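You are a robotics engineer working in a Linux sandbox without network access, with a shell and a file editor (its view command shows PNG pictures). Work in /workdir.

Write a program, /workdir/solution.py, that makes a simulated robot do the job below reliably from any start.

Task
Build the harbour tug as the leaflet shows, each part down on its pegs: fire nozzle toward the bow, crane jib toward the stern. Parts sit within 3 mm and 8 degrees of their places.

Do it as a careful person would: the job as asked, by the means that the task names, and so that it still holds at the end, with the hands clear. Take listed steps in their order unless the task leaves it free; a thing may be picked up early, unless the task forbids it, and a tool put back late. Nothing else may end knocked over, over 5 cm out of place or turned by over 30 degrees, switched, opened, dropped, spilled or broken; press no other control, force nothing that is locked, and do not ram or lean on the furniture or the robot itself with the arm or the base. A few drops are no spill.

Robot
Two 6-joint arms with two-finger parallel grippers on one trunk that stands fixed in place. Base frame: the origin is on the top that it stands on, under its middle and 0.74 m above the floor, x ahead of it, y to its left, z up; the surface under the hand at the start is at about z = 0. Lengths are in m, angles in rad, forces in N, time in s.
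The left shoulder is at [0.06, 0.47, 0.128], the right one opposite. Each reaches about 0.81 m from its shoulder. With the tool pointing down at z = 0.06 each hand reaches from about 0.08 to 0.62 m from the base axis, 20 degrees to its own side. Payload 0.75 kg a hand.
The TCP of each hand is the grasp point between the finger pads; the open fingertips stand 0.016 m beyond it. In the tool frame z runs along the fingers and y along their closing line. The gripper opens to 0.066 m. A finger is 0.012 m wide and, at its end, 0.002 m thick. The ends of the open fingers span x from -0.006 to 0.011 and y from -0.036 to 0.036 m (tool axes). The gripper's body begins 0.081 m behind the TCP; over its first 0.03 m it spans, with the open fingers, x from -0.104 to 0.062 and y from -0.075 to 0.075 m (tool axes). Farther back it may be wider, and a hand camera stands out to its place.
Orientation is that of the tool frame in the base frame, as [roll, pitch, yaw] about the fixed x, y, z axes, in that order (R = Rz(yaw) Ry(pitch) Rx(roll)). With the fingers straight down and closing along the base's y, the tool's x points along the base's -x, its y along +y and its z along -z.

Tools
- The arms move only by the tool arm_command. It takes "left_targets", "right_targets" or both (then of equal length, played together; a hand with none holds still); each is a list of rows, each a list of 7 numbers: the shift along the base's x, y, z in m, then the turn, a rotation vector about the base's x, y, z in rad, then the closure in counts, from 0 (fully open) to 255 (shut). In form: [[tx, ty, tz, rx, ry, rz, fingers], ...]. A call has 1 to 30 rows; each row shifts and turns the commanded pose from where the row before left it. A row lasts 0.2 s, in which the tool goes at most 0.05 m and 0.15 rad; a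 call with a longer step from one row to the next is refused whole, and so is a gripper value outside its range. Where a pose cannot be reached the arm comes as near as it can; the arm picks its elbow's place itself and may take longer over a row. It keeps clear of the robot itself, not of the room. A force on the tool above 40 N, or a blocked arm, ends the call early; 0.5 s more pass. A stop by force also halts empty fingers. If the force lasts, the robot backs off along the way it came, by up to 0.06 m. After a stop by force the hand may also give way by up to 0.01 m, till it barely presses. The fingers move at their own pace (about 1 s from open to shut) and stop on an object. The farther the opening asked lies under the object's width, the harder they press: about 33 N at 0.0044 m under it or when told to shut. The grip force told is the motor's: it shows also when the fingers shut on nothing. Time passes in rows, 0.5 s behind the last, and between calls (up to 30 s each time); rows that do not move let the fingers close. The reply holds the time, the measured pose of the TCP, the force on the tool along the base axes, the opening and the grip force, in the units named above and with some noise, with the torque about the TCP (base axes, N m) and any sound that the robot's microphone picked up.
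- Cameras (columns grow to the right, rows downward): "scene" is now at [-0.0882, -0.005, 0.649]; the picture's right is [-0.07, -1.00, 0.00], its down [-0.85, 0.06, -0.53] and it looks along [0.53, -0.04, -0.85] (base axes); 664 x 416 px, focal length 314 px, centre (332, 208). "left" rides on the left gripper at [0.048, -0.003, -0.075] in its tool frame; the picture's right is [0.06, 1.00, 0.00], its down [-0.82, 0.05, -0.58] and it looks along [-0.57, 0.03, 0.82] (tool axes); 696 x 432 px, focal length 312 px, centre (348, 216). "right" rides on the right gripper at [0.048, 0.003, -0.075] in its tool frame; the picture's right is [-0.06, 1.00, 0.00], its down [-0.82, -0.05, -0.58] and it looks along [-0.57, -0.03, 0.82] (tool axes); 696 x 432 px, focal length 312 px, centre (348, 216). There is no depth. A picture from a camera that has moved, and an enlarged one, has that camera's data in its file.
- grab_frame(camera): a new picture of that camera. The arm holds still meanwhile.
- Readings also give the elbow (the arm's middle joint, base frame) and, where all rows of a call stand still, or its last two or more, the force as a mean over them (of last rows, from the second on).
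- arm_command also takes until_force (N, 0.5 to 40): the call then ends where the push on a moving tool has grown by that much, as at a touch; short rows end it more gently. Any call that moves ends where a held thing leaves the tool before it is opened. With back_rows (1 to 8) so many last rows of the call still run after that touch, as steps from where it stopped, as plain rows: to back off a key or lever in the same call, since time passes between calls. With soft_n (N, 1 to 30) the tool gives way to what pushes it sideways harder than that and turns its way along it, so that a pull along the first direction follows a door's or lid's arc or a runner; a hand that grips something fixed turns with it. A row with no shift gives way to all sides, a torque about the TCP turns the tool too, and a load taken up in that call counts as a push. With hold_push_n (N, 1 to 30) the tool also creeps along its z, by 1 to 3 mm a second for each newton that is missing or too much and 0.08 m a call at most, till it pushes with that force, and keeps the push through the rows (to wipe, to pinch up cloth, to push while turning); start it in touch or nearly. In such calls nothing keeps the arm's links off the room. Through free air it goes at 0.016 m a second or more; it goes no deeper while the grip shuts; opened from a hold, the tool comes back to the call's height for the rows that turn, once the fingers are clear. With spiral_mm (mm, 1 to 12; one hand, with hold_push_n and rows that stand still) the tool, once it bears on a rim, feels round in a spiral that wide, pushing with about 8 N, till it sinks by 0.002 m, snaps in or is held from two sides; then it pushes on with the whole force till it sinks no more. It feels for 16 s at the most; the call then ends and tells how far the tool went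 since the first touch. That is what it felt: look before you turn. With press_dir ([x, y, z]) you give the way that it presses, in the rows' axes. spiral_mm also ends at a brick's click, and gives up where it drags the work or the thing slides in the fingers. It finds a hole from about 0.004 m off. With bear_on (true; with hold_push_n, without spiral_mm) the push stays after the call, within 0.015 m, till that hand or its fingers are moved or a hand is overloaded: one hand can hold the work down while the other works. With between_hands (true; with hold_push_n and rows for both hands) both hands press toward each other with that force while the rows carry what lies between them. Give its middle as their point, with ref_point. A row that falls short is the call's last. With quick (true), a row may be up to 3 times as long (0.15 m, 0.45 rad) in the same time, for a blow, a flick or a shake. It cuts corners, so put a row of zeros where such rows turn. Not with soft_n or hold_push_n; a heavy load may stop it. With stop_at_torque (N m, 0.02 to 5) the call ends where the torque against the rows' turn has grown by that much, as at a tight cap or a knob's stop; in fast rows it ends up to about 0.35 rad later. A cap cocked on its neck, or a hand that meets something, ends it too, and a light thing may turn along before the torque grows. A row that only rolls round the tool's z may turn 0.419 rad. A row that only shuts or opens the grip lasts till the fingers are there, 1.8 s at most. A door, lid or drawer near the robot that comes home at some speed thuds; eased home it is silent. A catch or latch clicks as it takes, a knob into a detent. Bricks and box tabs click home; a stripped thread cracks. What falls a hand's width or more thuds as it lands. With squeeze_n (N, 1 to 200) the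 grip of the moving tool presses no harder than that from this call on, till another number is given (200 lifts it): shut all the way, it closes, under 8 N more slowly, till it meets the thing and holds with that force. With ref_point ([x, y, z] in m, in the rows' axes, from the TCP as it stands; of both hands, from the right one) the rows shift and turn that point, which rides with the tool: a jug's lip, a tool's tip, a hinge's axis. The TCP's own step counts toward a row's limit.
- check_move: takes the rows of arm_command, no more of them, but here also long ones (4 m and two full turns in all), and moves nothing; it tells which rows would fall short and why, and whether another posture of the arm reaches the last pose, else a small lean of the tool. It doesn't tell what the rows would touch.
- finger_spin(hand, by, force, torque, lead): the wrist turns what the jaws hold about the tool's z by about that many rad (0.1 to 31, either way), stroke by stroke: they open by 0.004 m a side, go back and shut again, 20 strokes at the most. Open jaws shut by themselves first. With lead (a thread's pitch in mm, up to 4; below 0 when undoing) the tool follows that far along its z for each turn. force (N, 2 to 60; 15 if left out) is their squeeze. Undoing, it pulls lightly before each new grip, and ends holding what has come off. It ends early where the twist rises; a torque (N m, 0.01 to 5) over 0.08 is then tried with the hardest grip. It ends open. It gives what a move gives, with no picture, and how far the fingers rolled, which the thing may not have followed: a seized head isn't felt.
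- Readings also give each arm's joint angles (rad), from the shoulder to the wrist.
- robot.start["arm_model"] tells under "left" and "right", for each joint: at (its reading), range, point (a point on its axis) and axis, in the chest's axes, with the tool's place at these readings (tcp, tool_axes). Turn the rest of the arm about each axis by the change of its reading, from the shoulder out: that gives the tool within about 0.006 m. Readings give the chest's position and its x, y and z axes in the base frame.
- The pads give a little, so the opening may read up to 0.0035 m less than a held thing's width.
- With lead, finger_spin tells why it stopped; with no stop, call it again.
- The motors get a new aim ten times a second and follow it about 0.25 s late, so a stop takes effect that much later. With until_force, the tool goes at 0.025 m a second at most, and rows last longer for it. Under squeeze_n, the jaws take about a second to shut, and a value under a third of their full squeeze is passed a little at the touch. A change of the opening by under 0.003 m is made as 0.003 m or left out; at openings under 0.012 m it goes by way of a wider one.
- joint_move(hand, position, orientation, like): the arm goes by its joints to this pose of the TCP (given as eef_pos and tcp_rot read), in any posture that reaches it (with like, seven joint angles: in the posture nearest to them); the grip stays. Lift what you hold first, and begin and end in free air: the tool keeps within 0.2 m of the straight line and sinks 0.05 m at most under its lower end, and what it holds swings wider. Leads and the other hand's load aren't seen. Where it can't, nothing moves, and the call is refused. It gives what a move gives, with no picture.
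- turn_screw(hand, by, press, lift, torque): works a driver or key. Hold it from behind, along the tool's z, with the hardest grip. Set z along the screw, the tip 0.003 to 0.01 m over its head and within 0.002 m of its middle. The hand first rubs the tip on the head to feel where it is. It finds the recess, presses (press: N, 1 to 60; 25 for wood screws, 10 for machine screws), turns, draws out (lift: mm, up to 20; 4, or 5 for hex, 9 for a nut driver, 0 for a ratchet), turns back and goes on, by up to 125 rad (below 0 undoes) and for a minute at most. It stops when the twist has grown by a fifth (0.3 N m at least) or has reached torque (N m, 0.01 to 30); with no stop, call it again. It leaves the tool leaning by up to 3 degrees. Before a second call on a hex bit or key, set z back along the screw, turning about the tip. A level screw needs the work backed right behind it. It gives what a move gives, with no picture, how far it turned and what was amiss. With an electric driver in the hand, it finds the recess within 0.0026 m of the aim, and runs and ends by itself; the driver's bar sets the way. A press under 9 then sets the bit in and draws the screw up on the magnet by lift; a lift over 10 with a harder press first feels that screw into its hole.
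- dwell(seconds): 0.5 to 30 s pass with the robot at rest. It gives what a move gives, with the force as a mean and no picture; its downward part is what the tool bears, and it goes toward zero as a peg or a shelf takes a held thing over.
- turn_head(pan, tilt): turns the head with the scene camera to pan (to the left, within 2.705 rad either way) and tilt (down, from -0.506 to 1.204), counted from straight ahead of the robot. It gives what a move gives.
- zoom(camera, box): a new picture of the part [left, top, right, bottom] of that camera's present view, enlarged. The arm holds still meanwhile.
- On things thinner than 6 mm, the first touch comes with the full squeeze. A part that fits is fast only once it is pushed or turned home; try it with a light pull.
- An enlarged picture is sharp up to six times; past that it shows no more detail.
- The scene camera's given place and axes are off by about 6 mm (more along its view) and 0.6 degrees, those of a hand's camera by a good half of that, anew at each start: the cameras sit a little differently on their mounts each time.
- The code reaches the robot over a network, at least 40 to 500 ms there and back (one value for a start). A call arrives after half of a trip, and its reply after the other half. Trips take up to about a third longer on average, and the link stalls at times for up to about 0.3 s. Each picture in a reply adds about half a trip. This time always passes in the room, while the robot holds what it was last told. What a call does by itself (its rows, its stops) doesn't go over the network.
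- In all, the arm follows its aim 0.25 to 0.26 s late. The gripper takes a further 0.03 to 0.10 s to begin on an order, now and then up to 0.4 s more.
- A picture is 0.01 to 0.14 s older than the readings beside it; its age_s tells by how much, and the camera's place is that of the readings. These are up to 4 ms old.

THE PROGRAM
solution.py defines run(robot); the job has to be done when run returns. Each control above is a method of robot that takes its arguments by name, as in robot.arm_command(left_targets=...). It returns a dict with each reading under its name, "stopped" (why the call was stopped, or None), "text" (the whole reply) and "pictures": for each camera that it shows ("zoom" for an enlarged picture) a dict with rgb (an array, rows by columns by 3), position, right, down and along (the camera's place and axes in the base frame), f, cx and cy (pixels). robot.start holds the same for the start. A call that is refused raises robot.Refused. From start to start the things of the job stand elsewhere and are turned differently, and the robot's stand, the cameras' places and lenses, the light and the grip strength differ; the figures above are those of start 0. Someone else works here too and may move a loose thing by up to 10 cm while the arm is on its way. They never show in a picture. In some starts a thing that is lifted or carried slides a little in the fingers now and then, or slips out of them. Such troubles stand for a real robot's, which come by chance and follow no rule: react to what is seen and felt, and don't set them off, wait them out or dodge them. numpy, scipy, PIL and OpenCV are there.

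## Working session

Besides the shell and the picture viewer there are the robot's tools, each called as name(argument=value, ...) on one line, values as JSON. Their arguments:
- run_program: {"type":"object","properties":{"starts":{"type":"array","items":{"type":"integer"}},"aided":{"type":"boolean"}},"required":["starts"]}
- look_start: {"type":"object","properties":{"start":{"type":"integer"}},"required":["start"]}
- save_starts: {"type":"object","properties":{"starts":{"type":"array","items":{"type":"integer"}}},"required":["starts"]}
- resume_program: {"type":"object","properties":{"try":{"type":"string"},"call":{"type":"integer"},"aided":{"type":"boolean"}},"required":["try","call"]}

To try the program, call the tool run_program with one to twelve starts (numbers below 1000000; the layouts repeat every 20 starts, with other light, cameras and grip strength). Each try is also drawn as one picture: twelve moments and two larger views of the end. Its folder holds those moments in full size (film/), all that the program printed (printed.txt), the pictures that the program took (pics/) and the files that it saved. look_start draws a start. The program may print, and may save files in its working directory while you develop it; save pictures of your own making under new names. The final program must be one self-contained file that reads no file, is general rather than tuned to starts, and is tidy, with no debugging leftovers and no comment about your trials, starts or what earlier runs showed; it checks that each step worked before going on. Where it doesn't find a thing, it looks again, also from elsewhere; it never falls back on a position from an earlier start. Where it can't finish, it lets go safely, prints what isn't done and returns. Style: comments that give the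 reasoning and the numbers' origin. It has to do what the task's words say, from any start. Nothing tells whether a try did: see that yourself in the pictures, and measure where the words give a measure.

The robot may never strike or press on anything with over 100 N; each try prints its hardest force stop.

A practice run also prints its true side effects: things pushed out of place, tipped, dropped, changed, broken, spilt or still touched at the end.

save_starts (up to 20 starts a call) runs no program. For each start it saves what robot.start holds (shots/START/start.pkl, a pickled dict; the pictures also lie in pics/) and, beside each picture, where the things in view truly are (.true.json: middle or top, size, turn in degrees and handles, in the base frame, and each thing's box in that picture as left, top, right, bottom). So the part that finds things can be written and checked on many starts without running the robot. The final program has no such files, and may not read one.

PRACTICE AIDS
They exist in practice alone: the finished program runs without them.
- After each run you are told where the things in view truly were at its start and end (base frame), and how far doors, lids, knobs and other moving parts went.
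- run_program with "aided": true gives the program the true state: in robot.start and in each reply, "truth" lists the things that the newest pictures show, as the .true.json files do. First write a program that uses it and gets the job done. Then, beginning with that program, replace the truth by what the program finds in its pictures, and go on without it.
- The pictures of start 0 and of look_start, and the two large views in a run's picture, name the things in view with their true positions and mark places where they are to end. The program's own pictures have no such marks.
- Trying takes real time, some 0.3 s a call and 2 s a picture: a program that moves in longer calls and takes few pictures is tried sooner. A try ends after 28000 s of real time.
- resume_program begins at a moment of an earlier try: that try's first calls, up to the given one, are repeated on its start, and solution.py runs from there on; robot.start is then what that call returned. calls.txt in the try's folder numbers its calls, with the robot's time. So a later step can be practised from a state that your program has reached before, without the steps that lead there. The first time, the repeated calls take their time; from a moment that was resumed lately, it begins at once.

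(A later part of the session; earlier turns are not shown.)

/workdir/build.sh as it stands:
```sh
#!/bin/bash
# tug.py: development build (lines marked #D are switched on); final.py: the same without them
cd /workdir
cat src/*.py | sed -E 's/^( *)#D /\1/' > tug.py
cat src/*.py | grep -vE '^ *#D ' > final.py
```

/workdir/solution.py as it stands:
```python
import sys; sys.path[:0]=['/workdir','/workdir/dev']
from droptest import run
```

```bash
cd /workdir; cat src/60_look.py
```

```text
# --------------------------------------------------------------------------
# Looking: for the hull, for loose parts, and at what a hand is doing.
# --------------------------------------------------------------------------

class Lookout:
    PANS = (0.3, -0.45)    # between them, the head sees the whole table
    SURE = 0.5             # the least quality of a fit that is believed

    def __init__(self, room, head):
        self.room, self.gauge, self.head = room, room.gauge, head
        self.lost_hull = False
        self.phantoms = []    # parts that were sighted, but weren't there at a close look

    def covers(self, eye, things):
        """What a camera has before it, as (shape, pose in its frame)."""
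        return eye.covers() + [(shape, inverse(eye.camera) @ T) for shape, T, *_ in things]

    def tug(self, eye, pictures, things=()):
        """Fits the tug to pictures, a wide one first, and lets the gauge learn. Gives its pose."""
        shape, covers = self.room.tug(), self.covers(eye, things)
        # An unusual posture may put the camera 3 mm off, and the hull may have been pushed.
        for slack in (0.3, 1.5):
            expected = guess, doubt, _ = self.gauge.expect(eye, slack)
            start, reach = guess, 2.5 * math.sqrt(np.trace(doubt[:3, :3]))
            if reach > 3:
                swing = math.ceil(2.5 * math.sqrt(doubt[5, 5]) / DEG)
                poses = [guess @ upright(0, 0, 0, yaw * DEG) for yaw in range(-swing, swing + 1)]
                starts = [T for _, T, _ in slide(shape, pictures[0], poses, min(reach, 60), 1.0, covers)[:3]]
                # From one start, a fit may catch the rail but the wrong sides of the pegs.
                start = max((Fit(shape, pictures[:1], guess, doubt, covers, T, rough)
                             for T in [guess, *starts] for rough in (2, 6)), key=by_quality).T
            fit = Fit(shape, pictures, guess, doubt, covers, start)
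            miss = untwist(inverse(guess) @ fit.T)
            #D note('   tug', eye.name, 'q', fit.quality, 'reach', reach, 'maha', miss @ np.linalg.solve(doubt, miss), tw(inverse(guess) @ fit.T))
            # A fit that is six standard deviations off has caught on something else.
            if fit.quality > 0.55 and miss @ np.linalg.solve(doubt, miss) < 6 ** 2:
                self.gauge.learn(expected, fit)
                self.lost_hull = False
                return eye.camera @ fit.T
            self.gauge.loosen(8, 3)
        self.lost_hull = True
        raise Mishap(f"the {eye.name} camera doesn't find the tug")

    def find_hull(self):
        """Finds the hull anew with the head."""
        head, known = self.head, self.gauge.place.copy()
        self.room.park_both()
        for pan in (-0.1, *self.PANS):
            head.turn(pan)
            poses = [self.gauge.hull, *scan_for_hull(head.wide, head.camera)]
            # The hull's edges score 0.55 or more in its place, and under 0.45 elsewhere.
            scores = [slide(self.room.tug(), head.wide, [inverse(head.camera) @ T @ upright(0, 0, 0, yaw * DEG)
                                                         for yaw in range(-4, 5, 2)], 20, 1.0)[0][0] for T in poses]
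            hull = poses[np.argmax(scores)]
            #D note('scan hull', np.sort(scores)[-4:], tw(hull))
            if max(scores) > 0.4:
                self.gauge.place[:] = *hull[:3, 3], yaw_of(hull)
                self.gauge.loosen(8, 3)
                with contextlib.suppress(Mishap):
                    self.tug(head, [head.wide, head.zoom(carry(hull, HULL.corners))])
                    return
                self.gauge.place[:] = known
        raise Mishap("the hull is not to be seen")

    def calibrate(self, arm):
        """Looks at the hull from five postures that are as unlike as can be."""
        arm.grip(FULL_GAP)
        views = []
        for back, lean, roll, along in itertools.product((150, 80), (0, 25), (0, 1.4, -1.4, 2.6, -2.6), (0, -70, 70, -130, 130)):
            target = carry(self.gauge.hull, (along, 0, 0))
            heading = math.atan2(*(target - arm.shoulder)[1::-1])
            T = upright(*target, heading) @ twist((0, 0, 0, 0, -lean * DEG, 0)) @ upright(0, 0, back, roll) @ DOWN
            # As yet, the fingertips may be 25 mm from where they are read.
            if arm.strain(T) < 1 and self.room.clearance(arm, T, FULL_GAP) > 30:
                views.append(T)
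        joints = np.array([arm.joints_for(T) for T in views]).reshape(-1, 6) * (2, 2, 2, 1, 1, 0.4)
        unlike, seen = np.full(len(views), math.inf), 0
        for _ in range(min(len(views), 9)):
            k = unlike.argmax()
            unlike = np.minimum(unlike, np.linalg.norm(joints - joints[k], axis=1))
            if seen < 5 and self.room.go(arm, views[k]):
                arm.knows_mount = arm.knows_mount or arm.find_fingers()
                with contextlib.suppress(Mishap):
                    if arm.knows_mount:
                        self.tug(arm, [arm.shoot()])
                        seen += 1
        #D note('calibrated', arm.name, seen, len(views), arm.errors[:6] / DEG, arm.errors[6:9], arm.errors[9:] / DEG, tw(inverse(arm.lens) @ arm.mount))
        if seen < 3:
            raise Mishap(f"the {arm.name} hand gets too few views of the hull")

    def find_furniture(self):
        """Finds the leaflets and the wall; what isn't found keeps its cautious place."""
        self.room.park_both()
        cards = []
        for pan in self.PANS:
            self.head.turn(pan)
            cards += scan_for_cards(self.head.wide, self.head.camera)
        self.room.cards = self.room.cards if len(cards) < 2 else []
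        for _, card in sorted(cards, key=lambda item: -item[0]):
            if all(abs(card[1, 3] - other[1, 3]) > 0.9 * CARD_WIDTH for other in self.room.cards):
                self.room.cards.append(card)
        y, score = scan_for_wall(self.head.wide, self.head.camera)
        if score > 0.6:
            self.room.wall = y
        #D note('cards', [(round(s, 2), T[:2, 3].round()) for s, T in cards], 'wall', y, score)

    def wanted(self):
        return collections.Counter(step.name for step in LEAFLET if step not in self.room.built)

    def missing(self):
        """The names of the parts that are yet to be built in and whose place isn't known."""
        return list(self.wanted() - collections.Counter(part.name for part in self.room.loose))

    def in_view(self, eye, camera, points):
        """Which points a camera at this pose would see well, with a part's room round them."""
        seen = carry(inverse(camera), points)
        things = self.room.fixtures() + [thing for arm in self.room.arms if arm is not eye for thing in arm.body()]
        shown = eye.wide.inside(eye.wide.project(seen), 25) & (np.linalg.norm(seen, axis=1) < eye.RANGE)
        covers = eye.covers() + [(shape, inverse(camera) @ T) for shape, T, *_ in things]
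        shown[shown] = ~hidden_by(covers, seen[shown], 6)
        return shown

    def survey(self, eye, cells, unseen):
        """Searches the unseen cells that a camera has in view, and marks them as seen."""
        shown = self.in_view(eye, eye.camera, cells) & (unseen > 0)
        if not shown.any():
            return
        points = (cells[shown, None] + grid((-40, 0, 40), (-40, 0, 40), 0)).reshape(-1, 3)
        things = self.room.fixtures() + [thing for arm in self.room.arms if arm is not eye for thing in arm.body()]
        picture = eye.mosaic(points, eye.TIMES)
        survey = Survey(picture, eye.camera, self.covers(eye, things))
        self.register(eye, survey.parts(self.wanted()))
        # A keen search takes long, so it is kept for the last few.
        if len(self.missing()) <= 3:
            self.register(eye, survey.parts(self.missing(), keen=True))
        # Where something shows that wasn't made out, a closer look is worth more.
        unseen[shown] *= np.where(survey.unexplained(cells[shown]), 3 if eye is self.head else 0.2, 0)

    def register(self, eye, sightings):
        """Takes up what a camera has sighted, unless that has twice proved wrong."""
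        found = [Part(sighting.name, sighting.pose) for sighting in sightings]
        found = [part for part in found if sum(other.name == part.name and other.meets(part) for other in self.phantoms) < 2]
        #D note('survey', eye.name, [(s.name, s.pose[:2, 3].round(), round(tilt_of(s.pose) / DEG), round(s.quality, 2)) for s in sightings])
        # A part that shows in a new place is most likely one that no longer shows in its old one.
        known = sorted(self.room.loose, key=lambda part: self.in_view(eye, eye.camera, part.pose[None, :3, 3])[0])
        wanted, self.room.loose = self.wanted(), []
        for part in found + known:
            if wanted[part.name] and not any(part.meets(other) for other in self.room.loose):
                wanted[part.name] -= 1
                self.room.loose.append(part)

    def search(self, near=None):
        """Looks for the missing parts: with the head, then with the hands where it can't see."""
        room = self.room
        cells = grid(*(range(low + 20, high, 20) for low, high in zip(*TABLE)), 10)
        cells = cells[cells[:, 1] > room.wall]
        # Someone may have moved a part by 100 mm; a dropped one may roll on.
        for radius in (math.inf,) if near is None else (150, math.inf):
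            unseen = 1.0 * (np.linalg.norm((cells - (0 if near is None else near))[:, :2], axis=1) < radius)
            for arm in room.arms:
                if radius < math.inf and not arm.parked_at(arm.tool):
                    self.survey(arm, cells, unseen)
            for pan in self.PANS:
                if self.missing():
                    room.park_both()
                    self.head.turn(pan)
                    self.survey(self.head, cells, unseen)
            views = self.vantages(cells) if self.missing() else []
            for _ in range(12):
                if not self.missing():
                    return
                arm, T, shown = view = max(views, key=lambda view: unseen @ view[2])
                #D note('next view', arm.name, tw(T), float(unseen @ shown), self.missing())
                if unseen @ shown < 1:
                    break
                views = [other for other in views if other is not view]
                if room.go(arm, T, FULL_GAP):
                    self.survey(arm, cells, unseen)
        # It may have been the close looks that were wrong.
        self.phantoms.clear()

    def vantages(self, cells):
        """Poses from which a hand may search, as (arm, pose, the cells that it would see)."""
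        views = []
        for arm, heading, reach, roll in itertools.product(self.room.arms, range(-125, 126, 25), (200, 340, 480), (0, 1.4, -1.4, 2.8)):
            T = upright(*arm.shoulder[:2], 0, heading * DEG) @ upright(reach, 0, 210, roll) @ DOWN
            if arm.reaches(T) and self.room.clearance(arm, T, FULL_GAP) > 22:
                views.append((arm, T, self.in_view(arm, T @ arm.mount, cells)))
        return views

    def loose_part(self, arm, part):
        """Measures a part from close by, and its neighbours. Says whether it is there."""
        wide = arm.shoot()
        zoom = arm.zoom(carry(part.pose, SHAPES[part.name].corners[:, None] + grid((-12, 12), (-12, 12), 0)).reshape(-1, 3), 1)
        for thing in [other for other in self.room.loose if np.linalg.norm((other.pose - part.pose)[:3, 3]) < 130]:
            #D guess = inverse(arm.camera) @ thing.pose
            fit = locate(SHAPES[thing.name], zoom if thing is part else wide,
                         [inverse(arm.camera) @ swivelled(thing.pose, yaw * DEG) for yaw in (0, -3, 3, -6, 6)],
                         level_spread(thing.pose, (8, 8, 2.5), (0.8, 0.8, 10)), 12,
                         self.covers(arm, self.room.things(thing)))
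            #D note('   part' if thing is part else '    other', thing.name, 'q', fit.quality, tw(inverse(guess) @ fit.T), 'z', (arm.camera @ fit.T)[2, 3])
            if fit.quality > self.SURE:
                thing.pose = arm.camera @ fit.T
            elif thing is part:
                self.room.loose.remove(part)
                self.phantoms.append(part)
                return False
        return True

    def load(self, arm, picture=None):
        """Measures how a part sits in the fingers.

        It is looked for where it was. If it fits worse there than it did, it
        may have slid or swung between the pads, or else be held askew.
        """
        shape, held = SHAPES[arm.load.name], arm.load.pose
        view, covers, into_part = inverse(arm.mount), arm.covers(loaded=False), adjoint(inverse(held) @ PADS)
        snug, swung, askew = (into_part @ doubt @ into_part.T for doubt in (
            spread((0.7, 0.4, 0.7), (0.8, 1.5, 1)), spread((8, 0.5, 8), (1.5, 10, 2)), spread(6, 10)))
        picture = picture or arm.zoom(carry(arm.tool @ held, shape.corners), 1.5)
        fit = locate(shape, picture, [view @ held], snug, 1, covers)
        #D note('   load q', fit.quality, tw(inverse(PADS) @ arm.mount @ fit.T @ inverse(held) @ PADS))
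        # The fingers may catch a tall part again, far above their first hold.
        shifts = [depth * unit(PADS[:3, 3] - arm.mount[:3, 3]) for depth in (-5, 0, 5, 10)]
        shifts += [-drop * held[:3, 2] for drop in np.arange(12, shape.high[2] - 5, 6)]
        for swings, yaws, doubt in ((range(-70, 71, 5), [0], swung), ((0, -12, 12), range(-60, 61, 6), askew)):
            if fit.quality > max(self.SURE, arm.load_quality - 0.08):
                break
            poses = [view @ PADS @ twist((0, 0, 0, 0, swing * DEG, 0)) @ inverse(PADS)
                     @ pose(shift) @ held @ upright(0, 0, 0, yaw * DEG)
                     for shift, swing, yaw in itertools.product(shifts, swings, yaws)]
            rough = locate(shape, arm.shoot(), poses, doubt, 20, covers).T
            close = Fit(shape, [arm.zoom(carry(arm.camera @ rough, shape.corners), 1.5)], rough, doubt, covers)
            #D note('   load q', close.quality, tw(inverse(PADS) @ arm.mount @ close.T @ inverse(held) @ PADS))
            if close.quality > fit.quality + 0.04:
                fit = close
        if fit.quality < self.SURE:
            raise Mishap(f"the {arm.load.name} is not to be seen in the fingers")
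        arm.load.pose, arm.load_quality = arm.mount @ fit.T, fit.quality

    def seat(self, arm, step, pictures, things=()):
        """Where a step's part belongs (true frame), from a wide and a close picture."""
        self.gauge.loosen(0.5, 0.2)
        hull = self.tug(arm, pictures, things)
        if step.support != "hull":
            # The support has 0.3 mm of play on its own pegs.
            support = hull @ self.room.built[STEP_OF[step.support]]
            fit = self.built_part(arm, pictures[1], step.support, support, spread(0.3, 0.5), things)
            #D note('   support q', fit.quality, fit.length, tw(inverse(support) @ arm.camera @ fit.T))
            if fit.quality > self.SURE:
                return arm.camera @ fit.T @ pose(step.place)
        return hull @ self.room.seat(step)

    def built_part(self, eye, picture, name, T, doubt, things=()):
        """The fit of a part of the tug that is expected at a pose (true frame)."""
        others = [thing for thing in self.room.fixtures()[2:] if np.linalg.norm((thing[1] - T)[:3, 3]) > 4]
        return locate(SHAPES[name], picture, [inverse(eye.camera) @ T], doubt, 1.5, self.covers(eye, [*others, *things]))
```

```bash
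cd /workdir; cat src/70_build.py
```

```text
# --------------------------------------------------------------------------
# Building.
# --------------------------------------------------------------------------

class Builder:
    TRIES = 10    # at a step, before it is given up

    def __init__(self, robot):
        self.arms = [Arm(robot, side) for side in ("left", "right")]
        head = Head(robot)
        self.gauge = Gauge(*self.arms, head)
        self.room = Room(self.gauge, self.arms)
        self.planner, self.look = Planner(self.room), Lookout(self.room, head)
        self.refused, self.upset, self.lost_near = robot.Refused, False, None

    def do(self, step):
        """Brings a step's part onto its pegs, by way of a stopover or two if need be."""
        for _ in range(3):
            self.advance(step)
            if step in self.room.built:
                return
        raise Impasse(f"the {step.name} comes no nearer to its place")

    def advance(self, step):
        """Brings a step's part onto its pegs, or to a place from where that can be done."""
        if step.name in self.look.missing():
            self.look.search(self.lost_near)
        parts = [part for part in self.room.loose if part.name == step.name]
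        if not parts:
            raise Impasse(f"the {step.name} is nowhere to be seen")
        # Of two alike, one that sits badly on the tug comes first.
        parts = [part for part in parts if part.pose[2, 3] > DECK_HEIGHT / 2] or parts
        finishes = self.planner.finishes(step, but=parts[0])
        for pick in itertools.islice(self.planner.choices(parts, finishes), 40):
            arm, hold = pick.arm, pick.hold
            T = pick.part.pose @ pick.turn @ hold.tool
            if self.room.go(arm, T @ LOOK, min(FULL_GAP, hold.width + TO_TAKE), [T]):
                break
        else:
            raise Impasse(f"no hand can take the {step.name}")
        #D note('PICK', step.name, arm.name, 'cost', pick.cost, 'direct', pick.direct, 'width', hold.width, 'lean', tilt_of(hold.tool @ DOWN) / DEG, 'at', tw(pick.part.pose), 'q', arm.joints_for(T))
        try:
            self.take(pick)
            if pick.direct:
                self.build_in(arm, step)
            else:
                self.set_down(arm, finishes)
        except Mishap:
            self.planner.blame(pick)
            raise

    def take(self, pick):
        """Grips a part that the hand is looking at, and lifts it."""
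        arm, part, hold = pick.arm, pick.part, pick.hold
        part.pose = part.pose @ pick.turn
        self.lost_near = part.pose[:3, 3]
        if not self.look.loose_part(arm, part):
            raise Mishap(f"the {part.name} is no longer there")
        T = part.pose @ hold.tool
        if self.room.clearance(arm, raised(T, 1), arm.gap, but=part) < -0.5:
            raise Mishap(f"there is no room to grip the {part.name}")
        arm.move(T @ pose((0, 0, -24)), pace=15)
        # Each move misses by 1 to 2 mm, and the next makes up for what is steady in that.
        for _ in range(4):
            arm.move(T, pace=10)
            miss = np.linalg.norm((arm.tool - T)[:3, 3])
            #D note('   pick miss', (arm.tool - T)[:3, 3])
            if miss < 2.5:
                break
        if miss > 4:
            raise Mishap(f"the {arm.name} hand doesn't get down to the {part.name}")
        arm.grip(0)
        #D note('   grip gap', arm.gap, 'of', hold.width, tw(inverse(T) @ arm.tool))
        # The pads give by up to 3.5 mm.
        if not (hold.width - 4.5 if hold.shut is None else 8) < arm.gap < hold.width + 1:
            raise Mishap(f"the fingers haven't got the {part.name} by its sides")
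        # The fingers centre and square the part; along them it stays where it stood.
        held = inverse(hold.tool if hold.shut is None else hold.shut)
        held[[0, 2], 3] = (inverse(arm.tool) @ part.pose)[[0, 2], 3]
        self.room.loose.remove(part)
        arm.load, arm.load_quality = Part(part.name, held), 0.7
        arm.move(raised(T, 25), pace=8)
        self.look.load(arm)

    def set_down(self, arm, finishes):
        """Stands the held part on the table, where a hand can take it to build it in."""
        name = arm.load.name
        for _ in range(3):
            for T in itertools.islice(self.planner.stopovers(arm, finishes), 20):
                if self.room.go(arm, raised(T, 40), then=[T]):
                    break
            else:
                raise Impasse(f"there is no free place for the {name}")
            #D note('SET DOWN', name, tw(T @ arm.load.pose))
            planned = arm.load.pose
            # A part that can't be made out is set down as it was last seen.
            with contextlib.suppress(Mishap):
                self.look.load(arm)
            if not apart(planned, arm.load.pose, 8, 6):
                break
        T = raised(T, -carry(T @ arm.load.pose, SHAPES[name].corners)[:, 2].min())
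        arm.move(raised(T, 8), pace=10)
        # The table's height is known to 3 mm, and the arm is soft.
        arm.move(raised(T, -3), pace=2.5, touch=True)
        place = arm.tool @ arm.load.pose
        #D note('   down at', tw(place))
        # A part that leans far may fall either way, and is looked for anew.
        self.lost_near = place[:3, 3]
        if stands(place):
            self.room.loose.append(Part(name, upright(*place[:2, 3], 0, yaw_of(place))))
        self.let_go(arm, TO_TAKE)
        arm.move(arm.eased(arm.tool @ LOOK, 0), pace=15)

    def let_go(self, arm, room):
        """Eases the push, opens the fingers by so much and draws them clear of the surface."""
        T = arm.tool
        arm.move(raised(T, 0.5), touch=True)
        arm.load = None
        arm.grip(min(arm.gap + 1 + room, FULL_GAP))
        arm.move(raised(T, 12), pace=6)

    def build_in(self, arm, step):
        """Carries the held part over its pegs, sets it on them and checks it there."""
        T, turn = self.carry_over(arm, step)
        # The last tries feel about, as the pegs are hidden under the part.
        for nudge in ((0, 0), (0, 0), (0, 1.2), (0, -1.2), (1.2, 0), (-1.2, 0)):
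            arm.move(raised(T, HOVER), pace=8)
            seat = self.aim(arm, step) @ turn
            #D note('   aim moved', tw(inverse(T) @ seat @ inverse(arm.load.pose)), 'q', arm.joints_for(T))
            planned, T = T, seat @ inverse(arm.load.pose)
            if (apart(planned, T, 8, 8) or not arm.reaches(T)
                    or self.room.clearance(arm, raised(T, 2), arm.gap + TO_LEAVE - 2) < -0.5):
                T, turn = self.carry_over(arm, step)
            elif self.push_home(arm, seat @ pose((*nudge, 0))):
                break
        else:
            raise Mishap(f"the {step.name} doesn't go onto its pegs")
        self.let_go(arm, TO_LEAVE)
        arm.move(arm.eased(raised(arm.tool, HOVER), 0), pace=10)
        self.check(arm, step)

    def carry_over(self, arm, step):
        """Brings the held part above its pegs. Gives the tool's pose at the seat, and the part's turn."""
        for _, turn in self.planner.seatings(arm, step, inverse(arm.load.pose), arm.gap + 1):
            T = self.gauge.hull @ self.room.seat(step) @ turn @ inverse(arm.load.pose)
            if self.room.go(arm, arm.eased(raised(T, HOVER + 22), 0), then=[raised(T, HOVER), T]):
                return T, turn
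        raise Mishap(f"the {step.name} can't be set in as it is held")

    def aim(self, arm, step):
        """Measures the held part and its seat in the same picture. Gives the seat (true frame)."""
        round_seat = carry(self.gauge.hull @ self.room.seat(step), grid((-30, 30), (-30, 30), 0))
        wide = arm.shoot()
        zoom = arm.zoom(np.vstack([carry(arm.tool @ arm.load.pose, SHAPES[step.name].corners), round_seat]), 1.1)
        self.look.load(arm, zoom)
        return self.look.seat(arm, step, [wide, zoom])

    def push_home(self, arm, seat):
        """Lowers the held part onto its pegs, and says whether it went all the way down.

        The pegs' bevels guide a part that is up to 1.5 mm off, and a move
        misses by about 1 mm. A part that lands on the pegs is tried again.
        """
        T = seat @ inverse(arm.load.pose)
        for _ in range(2):
            for height in (PEG_HEIGHT + 13, PEG_HEIGHT + 5):
                arm.move(raised(T, height), pace=5)
                #D note('   stage', height, tw(inverse(raised(seat, height)) @ arm.tool @ arm.load.pose))
            # The arm gives by about 1 mm a newton, and a part needs up to 10 N.
            for depth, stuck in ((2, PEG_HEIGHT - 0.5), (3, PEG_HEIGHT - 2), (7, PEG_HEIGHT - 2), (12, 0)):
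                arm.move(raised(T, -depth), pace=3, touch=True)
                height = (inverse(seat) @ arm.tool @ arm.load.pose)[2, 3]
                #D note('   pushed', depth, tw(inverse(seat) @ arm.tool @ arm.load.pose))
                if not 0.8 < height < stuck:
                    break
            if height < 2:
                # It may have slid up the fingers instead of down the pegs.
                self.look.load(arm)
                #D note('   seen', tw(inverse(seat) @ arm.tool @ arm.load.pose))
                return (inverse(seat) @ arm.tool @ arm.load.pose)[2, 3] < 2
        return False

    def check(self, arm, step):
        """Looks at a part that has been let go, and notes it as built if it sits in its place."""
        shape, seat = SHAPES[step.name], self.gauge.hull @ self.room.seat(step)
        # Until that is seen, it counts as a loose part, which would be set in anew.
        part = Part(step.name, seat)
        self.room.loose.append(part)
        pictures = [arm.shoot(), arm.zoom(carry(seat, shape.corners), 1.8)]
        seat = self.look.seat(arm, step, pictures, [(shape, seat)])
        fit = self.look.built_part(arm, pictures[1], step.name, seat, spread((0.5, 0.5, 1.5), (1.5, 1.5, 3)))
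        off = inverse(seat) @ arm.camera @ fit.T
        #D note('CHECK', step.name, 'q', fit.quality, tw(off))
        # The task allows 3 mm and 8 degrees.
        if fit.quality < self.look.SURE or apart(off, np.eye(4), 2.5, 6):
            raise Mishap(f"the {step.name} doesn't sit in its place")
        self.room.loose.remove(part)
        yaw = 0 if step.name == "capstan" else yaw_of(off)
        self.room.built[step] = self.room.seat(step) @ upright(*off[:2, 3].clip(-0.3, 0.3), 0, yaw)

    def recover(self):
        """Frees both hands after a mishap."""
        for arm in self.arms:
            if arm.adrift or arm.load or not arm.parked_at(arm.tool):
                arm.grip(0 if arm.load else min(FULL_GAP, arm.gap + TO_TAKE))
                if arm.load and arm.gap < 5:
                    self.lost_near, arm.load = arm.tool[:3, 3], None
                    #D note('LOST near', self.lost_near)
                arm.move(arm.eased(raised(arm.tool, 35), 0), pace=8)
                if arm.adrift:
                    arm.anchor()
        if self.look.lost_hull:
            self.look.find_hull()
        for arm in self.arms:
            if arm.load:
                step = next(step for step in LEAFLET if step not in self.room.built)
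                self.set_down(arm, self.planner.finishes(step))

    def persist(self, action, *arguments):
        """Repeats an action till it goes through, tidying up after each mishap. Says whether it did."""
        impasses = 0
        for _ in range(self.TRIES):
            try:
                if self.upset:
                    self.recover()
                self.upset = False
                action(*arguments)
                return True
            except (Mishap, self.refused) as mishap:
                #D note('MISHAP', mishap)
                print(f"Setback: {mishap}.")
                self.upset, impasses = True, impasses + isinstance(mishap, Impasse)
                if impasses == 2:
                    break
        return False

    def build(self):
        """Gauges both arms on the hull, finds everything else and follows the leaflet."""
        look = self.look
        stages = [*[(arm.anchor,) for arm in self.arms], (look.find_hull,),
                  *[(look.calibrate, arm) for arm in self.arms],
                  (look.find_hull,), (look.find_furniture,), (look.search,),
                  #D (lambda: keep('room', hull=self.gauge.hull, cards=self.room.cards, wall=self.room.wall, loose=[(p.name, p.pose) for p in self.room.loose], state=self.gauge.state.copy()) or note('missing', look.missing()),),
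                  *[(self.do, step) for step in LEAFLET]]
        for stage in stages:
            if not self.persist(*stage):
                break
        look.lost_hull = False
        self.persist(self.room.park_both)


def run(robot):
    builder = Builder(robot)
    builder.build()
    left = [step.name for step in LEAFLET if step not in builder.room.built]
    print("Not built in: " + ", ".join(left) + "." if left else "The tug is built.")
```

```bash
cd /workdir; ./build.sh; cat dev/mock.py | head -80; cat dev/sv3.py | head -40; (time ./py dev/sv3.py 20 25) 2>&1 | tail -30
```

```text
"""planner test without the simulator: exact kinematics, true poses"""
import sys,json,glob,pickle,time; sys.path[:0]=['/workdir','/workdir/dev']
import devlog, tug
from tug import *
V=np.load('/workdir/dev/selfcol.npy')
def cyl(X,R,H):
    a=np.hypot(X[...,0],X[...,1])-R; b=X[...,2]-H
    return np.hypot(a.clip(min=0),b.clip(min=0))+np.minimum(np.maximum(a,b),0)
def meets(arm,T):
    S=V[2:].reshape(-1,4); X=carry(T,S[:,:3]); Y=X-(*arm.shoulder[:2],0)
    return (np.minimum(cyl(Y,*V[:2]),cyl(Y,102,8))-S[:,3]).min()<2
class Bot:
    class Refused(Exception): pass
    def __init__(s): s.start=pickle.load(open('/workdir/shots/0/start.pkl','rb')); s.n=0; s.asked=0
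def send(a,aims,rest=2):
    a.robot.n+=1; a.gap=np.interp(-a.closure,-np.array(a.CLOSURES),a.GAPS)
    if a.closure==255: a.gap=a.robot.width-0.7
def follow(a,steps,touch):
    a.joints=steps[-1]; a.aim=a.forward(a.joints); send(a,[])
    if touch and a.load: 
        floor=a.robot.floor; h=(a.tool@a.load.pose)[2,3]
        if h<floor: a.joints=a.joints_for(raised(a.tool,floor-h))
def refusals(a,poses,gap,alone=False):
    a.robot.asked+=1; st=a.steps(poses,35)
    return [len(st)-1-k for k,q in enumerate(st) if meets(a,a.forward(q)) or q[4]>2.199]
Arm.send,Arm.follow,Arm.refusals=send,follow,refusals
def layout(s):
    f=glob.glob(f'/workdir/rooms/{s}.pkl')
    if f: return pickle.load(open(f[0],'rb'))
    things={}
    for f in glob.glob(f'/workdir/shots/{s}/pics/*.true.json'):
        for t in json.load(open(f))['things']: things[(t['name'],round(t['centre'][0],2),round(t['centre'][1],2))]=t
    loose=[]
    for t in things.values():
        T=upright(*np.array(t['centre'][:2])*1000,0,t['yaw']*DEG)
        if t['name']=='tug hull': hull=raised(T,66)
        elif t['name'] in SHAPES: loose.append((t['name'],T@pose(-SHAPES[t['name']].middle*(1,1,0))))
    x=max(492,max(T[0,3] for _,T in loose if abs(T[1,3])<450)+30)
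    return dict(hull=hull,loose=loose,cards=[upright(x,y,0) for y in (-285,210)],wall=min(-600,min(T[1,3] for _,T in loose)-60))
def make(room):
    bot=Bot(); devlog.S.robot=bot; b=Builder(bot); b.gauge.place[:]=*room['hull'][:3,3],yaw_of(room['hull'])
    b.room.cards,b.room.wall=room['cards'],room['wall']; b.room.loose=[Part(n,T.copy()) for n,T in room['loose']]
    for a in b.arms: a.joints=a.joints_for(a.rest); a.aim=a.rest; a.adrift=False
    b.look.loose_part=lambda arm,part:True; b.look.load=lambda *a:None
    def search(near): raise Impasse('search')
    b.look.search=search
    take,sd=b.take,b.set_down
    def take2(pick):
        bot.width=pick.hold.width; bot.picks.append(pick); take(pick)
    def sd2(*a): bot.floor=0; sd(*a)
    def aim(arm,step): seat=b.gauge.hull@b.room.seat(step); bot.floor=seat[2,3]; return seat
    def check(arm,step): b.room.built[step]=b.room.seat(step)
    b.take,b.set_down,b.aim,b.check=take2,sd2,aim,check; bot.picks=[]
    return bot,b
def test(s,room):
    bot,b=make(room); t=time.process_time(); out=[]
    for step in LEAFLET:
        if not any(p.name==step.name for p in b.room.loose): b.room.built[step]=b.room.seat(step); continue
        n=len(bot.picks); ok=b.persist(b.do,step)
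        P=bot.picks[n:]
        if not ok: out.append('FAILED '+step.name+str([p.pose[:2,3].round() for p in b.room.loose if p.name==step.name])); b.room.built[step]=b.room.seat(step); b.room.loose.remove(next(p for p in b.room.loose if p.name==step.name)) if any(p.name==step.name for p in b.room.loose) else 0; [setattr(a,'load',None) for a in b.arms]
        elif len(P)>1 or P[0].cost>3: out.append(step.name+':'+'>'.join('%s%.1f%s'%(p.arm.name[0],p.cost,'*' if p.hold.shut is not None else '') for p in P))
    print(s,'cpu %.0f moves %d asks %d'%(time.process_time()-t,bot.n,bot.asked),'; '.join(out),flush=True)
if __name__=='__main__':
    if '-v' in sys.argv: devlog.S.f=sys.stdout
    for s in [int(a) for a in sys.argv[1:] if a!='-v']: test(s,layout(s))
import sys; sys.path[:0]=['/workdir','/workdir/dev']
from sv import *
from collections import Counter
D=pickle.load(open('dev/survey.pkl','rb')); ims=[]
for st in map(int,sys.argv[1:]):
    d=D[st]; allf=[]
    for M,cam in d['views']:
        M.rgb=M.rgb.astype(np.uint8); M._blurred={}; t0=time.time()
        S=Survey(M,cam,[(s,inverse(cam)@T) for s,T in [(HULL_BODY,d["hull"]),(ROBOT_BODY,np.eye(4))]+[(CARD,T) for T in d["cards"]]]); F=S.parts(list(SHAPES))
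        allf+=[s for s in F if all(np.linalg.norm(s.pose[:2,3]-o.pose[:2,3])>10 for o in allf)]
        im=cv2.resize(M.rgb,S.odd.shape[::-1]).astype(np.float32); im[S.open==0]*=0.6; im[S.odd>0]=(255,0,255); ims.append(im.astype(np.uint8)[:480,:664])
        print(st,'time %.1f'%(time.time()-t0),'min q %.2f p %.2f'%(min(s.quality for s in F),min(s.paint for s in F)))
    need=Counter(n for n,_,_ in LEAFLET); got=Counter(s.name for s in allf); print('  missing',dict(need-got),'extra',dict(got-need))
    for n,W in d['truth']:
        m=[s for s in allf if s.name==n and np.linalg.norm(s.pose[:2,3]-W[:2,3])<5]
        if not m: print('   not found',n,W[:2,3])
        elif n!='capstan':
            e=wrap(yaw_of(m[0].pose)-yaw_of(W)) if n in ONE_WAY else wrap(2*(yaw_of(m[0].pose)-yaw_of(W)))/2
            if abs(e)>3*DEG: print('   yaw off',n,e/DEG)
    d['found']=[(s.name,s.pose) for s in allf]
sheet(ims,3,'/tmp/a.png')
20 time 26.6 min q 0.69 p 0.58
20 time 24.9 min q 0.65 p 0.60
  missing {} extra {}
25 time 47.8 min q 0.63 p 0.63
25 time 32.9 min q 0.63 p 0.58
  missing {} extra {}

real	2m13.199s
user	2m12.994s
sys	0m0.192s
```

```bash
cd /workdir; printf "import sys; sys.path[:0]=['/workdir','/workdir/dev']\nfrom drive import run\n" > solution.py; cat dev/drive.py; cat dev/devlog.py; (./py dev/mock.py 0 1 2 3 4 5 6 7 8 9 > /tmp/mock_a.txt 2>&1 &) ; ./py dev/mock.py 10 11 12 13 14 15 16 17 18 19 > /tmp/mock_b.txt 2>&1; sleep 20; cat /tmp/mock_a.txt /tmp/mock_b.txt
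```

```text
"""development entry: logs every call and note"""
import sys,time,traceback,pickle; sys.path[:0]=['/workdir','/workdir/dev']
import devlog
from base import Rec
import importlib.util, shutil, os
def load():
    shutil.copy('/workdir/tug.py','tug_used.txt')
    import tug; return tug
def run(robot0,what=None):
    import cv2,resource; cv2.setNumThreads(1)
    tug=load(); robot=Rec(robot0); devlog.S.robot=robot; devlog.S.f=open('notes.txt','w'); devlog.S.kept=[]; t=time.time()
    try: (what or tug.run)(robot)
    except Exception: devlog.note(traceback.format_exc()); print(traceback.format_exc()[-600:])
    finally: robot.save(); pickle.dump(devlog.S.kept,open('kept.pkl','wb')); devlog.note('real',time.time()-t,'cpu',time.process_time(),'MB',resource.getrusage(0).ru_maxrss/1e3); print('calls',robot.n,'real %.0f'%(time.time()-t))
import numpy as np, math, time, pickle
from scipy.spatial.transform import Rotation
np.set_printoptions(suppress=True,precision=2,linewidth=200)
class S: f=None; robot=None; t0=time.time(); kept=[]
def tw(T): return np.r_[T[:3,3],Rotation.from_matrix(T[:3,:3]).as_rotvec()*180/math.pi]
def note(*a):
    if S.f is None: return
    print('%4d'%(S.robot.n if S.robot else 0),*[('%.2f'%x if isinstance(x,(float,np.floating)) else x) for x in a],file=S.f,flush=True)
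def keep(kind,**kw):
    if S.robot: S.kept.append(dict(kind=kind,n=S.robot.n,**kw))
0 cpu 26 moves 396 asks 355 anchor windlass:l4.4>r0.3
1 cpu 21 moves 410 asks 70 mast:l9.4*>r0.1; radar:l4.4>r0.2
2 cpu 26 moves 432 asks 184 wheelhouse:l7.5*>r0.4; mast:l4.3>r0.1; radar:l4.3>r0.1
3 cpu 17 moves 391 asks 72 radar:l4.3>r0.2
4 cpu 44 moves 485 asks 441 bollard:l8.9*>r0.1; bollard:l4.6>r0.1; deck hatch:r10.7*>r0.3; lifeboat:r15.6*>r1.8; deckhouse:l5.0>r0.5; crane jib:l4.3>r0.1; radar:l4.3>r0.1
5 cpu 15 moves 368 asks 137 radar:l3.2
6 cpu 17 moves 372 asks 131 smoke stack:l3.1; radar:r3.4
7 cpu 24 moves 418 asks 157 deck hatch:r4.5>l0.3; smoke stack:r7.2*>l0.3
8 cpu 23 moves 407 asks 132 deck hatch:r4.9>l0.3; roof:r10.4*>l0.5
9 cpu 26 moves 445 asks 103 deckhouse:l5.0>r0.7; crane jib:l4.3>r0.1; smoke stack:l4.4>r0.2; radar:l4.3>r0.1
10 cpu 23 moves 416 asks 74 mast:l4.3>r0.1; radar:l4.3>r0.1
11 cpu 23 moves 431 asks 88 anchor windlass:l4.4>r0.2; life raft:l4.6>r0.1; smoke stack:r4.1; radar:l4.3>r0.1
12 cpu 18 moves 366 asks 223 anchor windlass:r3.1; smoke stack:l4.2
13 cpu 19 moves 406 asks 122 lifeboat:r10.3*>r1.8; crane jib:l4.3>r0.2; smoke stack:l4.2
14 cpu 23 moves 422 asks 185 deck hatch:r4.6>l0.3; fire nozzle:r9.8*>r0.1; radar:l4.3>r0.2
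15 cpu 23 moves 391 asks 171 mast:l3.1; radar:l4.3>r0.1
16 cpu 21 moves 392 asks 96 deckhouse:l5.1>r0.5; fire nozzle:r7.9*>r0.1; smoke stack:r4.1
17 cpu 33 moves 442 asks 129 life raft:l6.2>l0.6; crane jib:l12.9*>l0.4; mast:l4.4>r0.1; radar:l4.3>r0.1
18 cpu 28 moves 456 asks 83 deckhouse:l5.0>r0.5; crane jib:l4.3>r0.2; smoke stack:r9.7*>r0.2; mast:l4.5>r0.1; radar:l4.3>r0.1
19 cpu 22 moves 418 asks 66 anchor windlass:l4.4>r0.2; crane post:l4.3>r0.1; smoke stack:r4.4>r0.2
```

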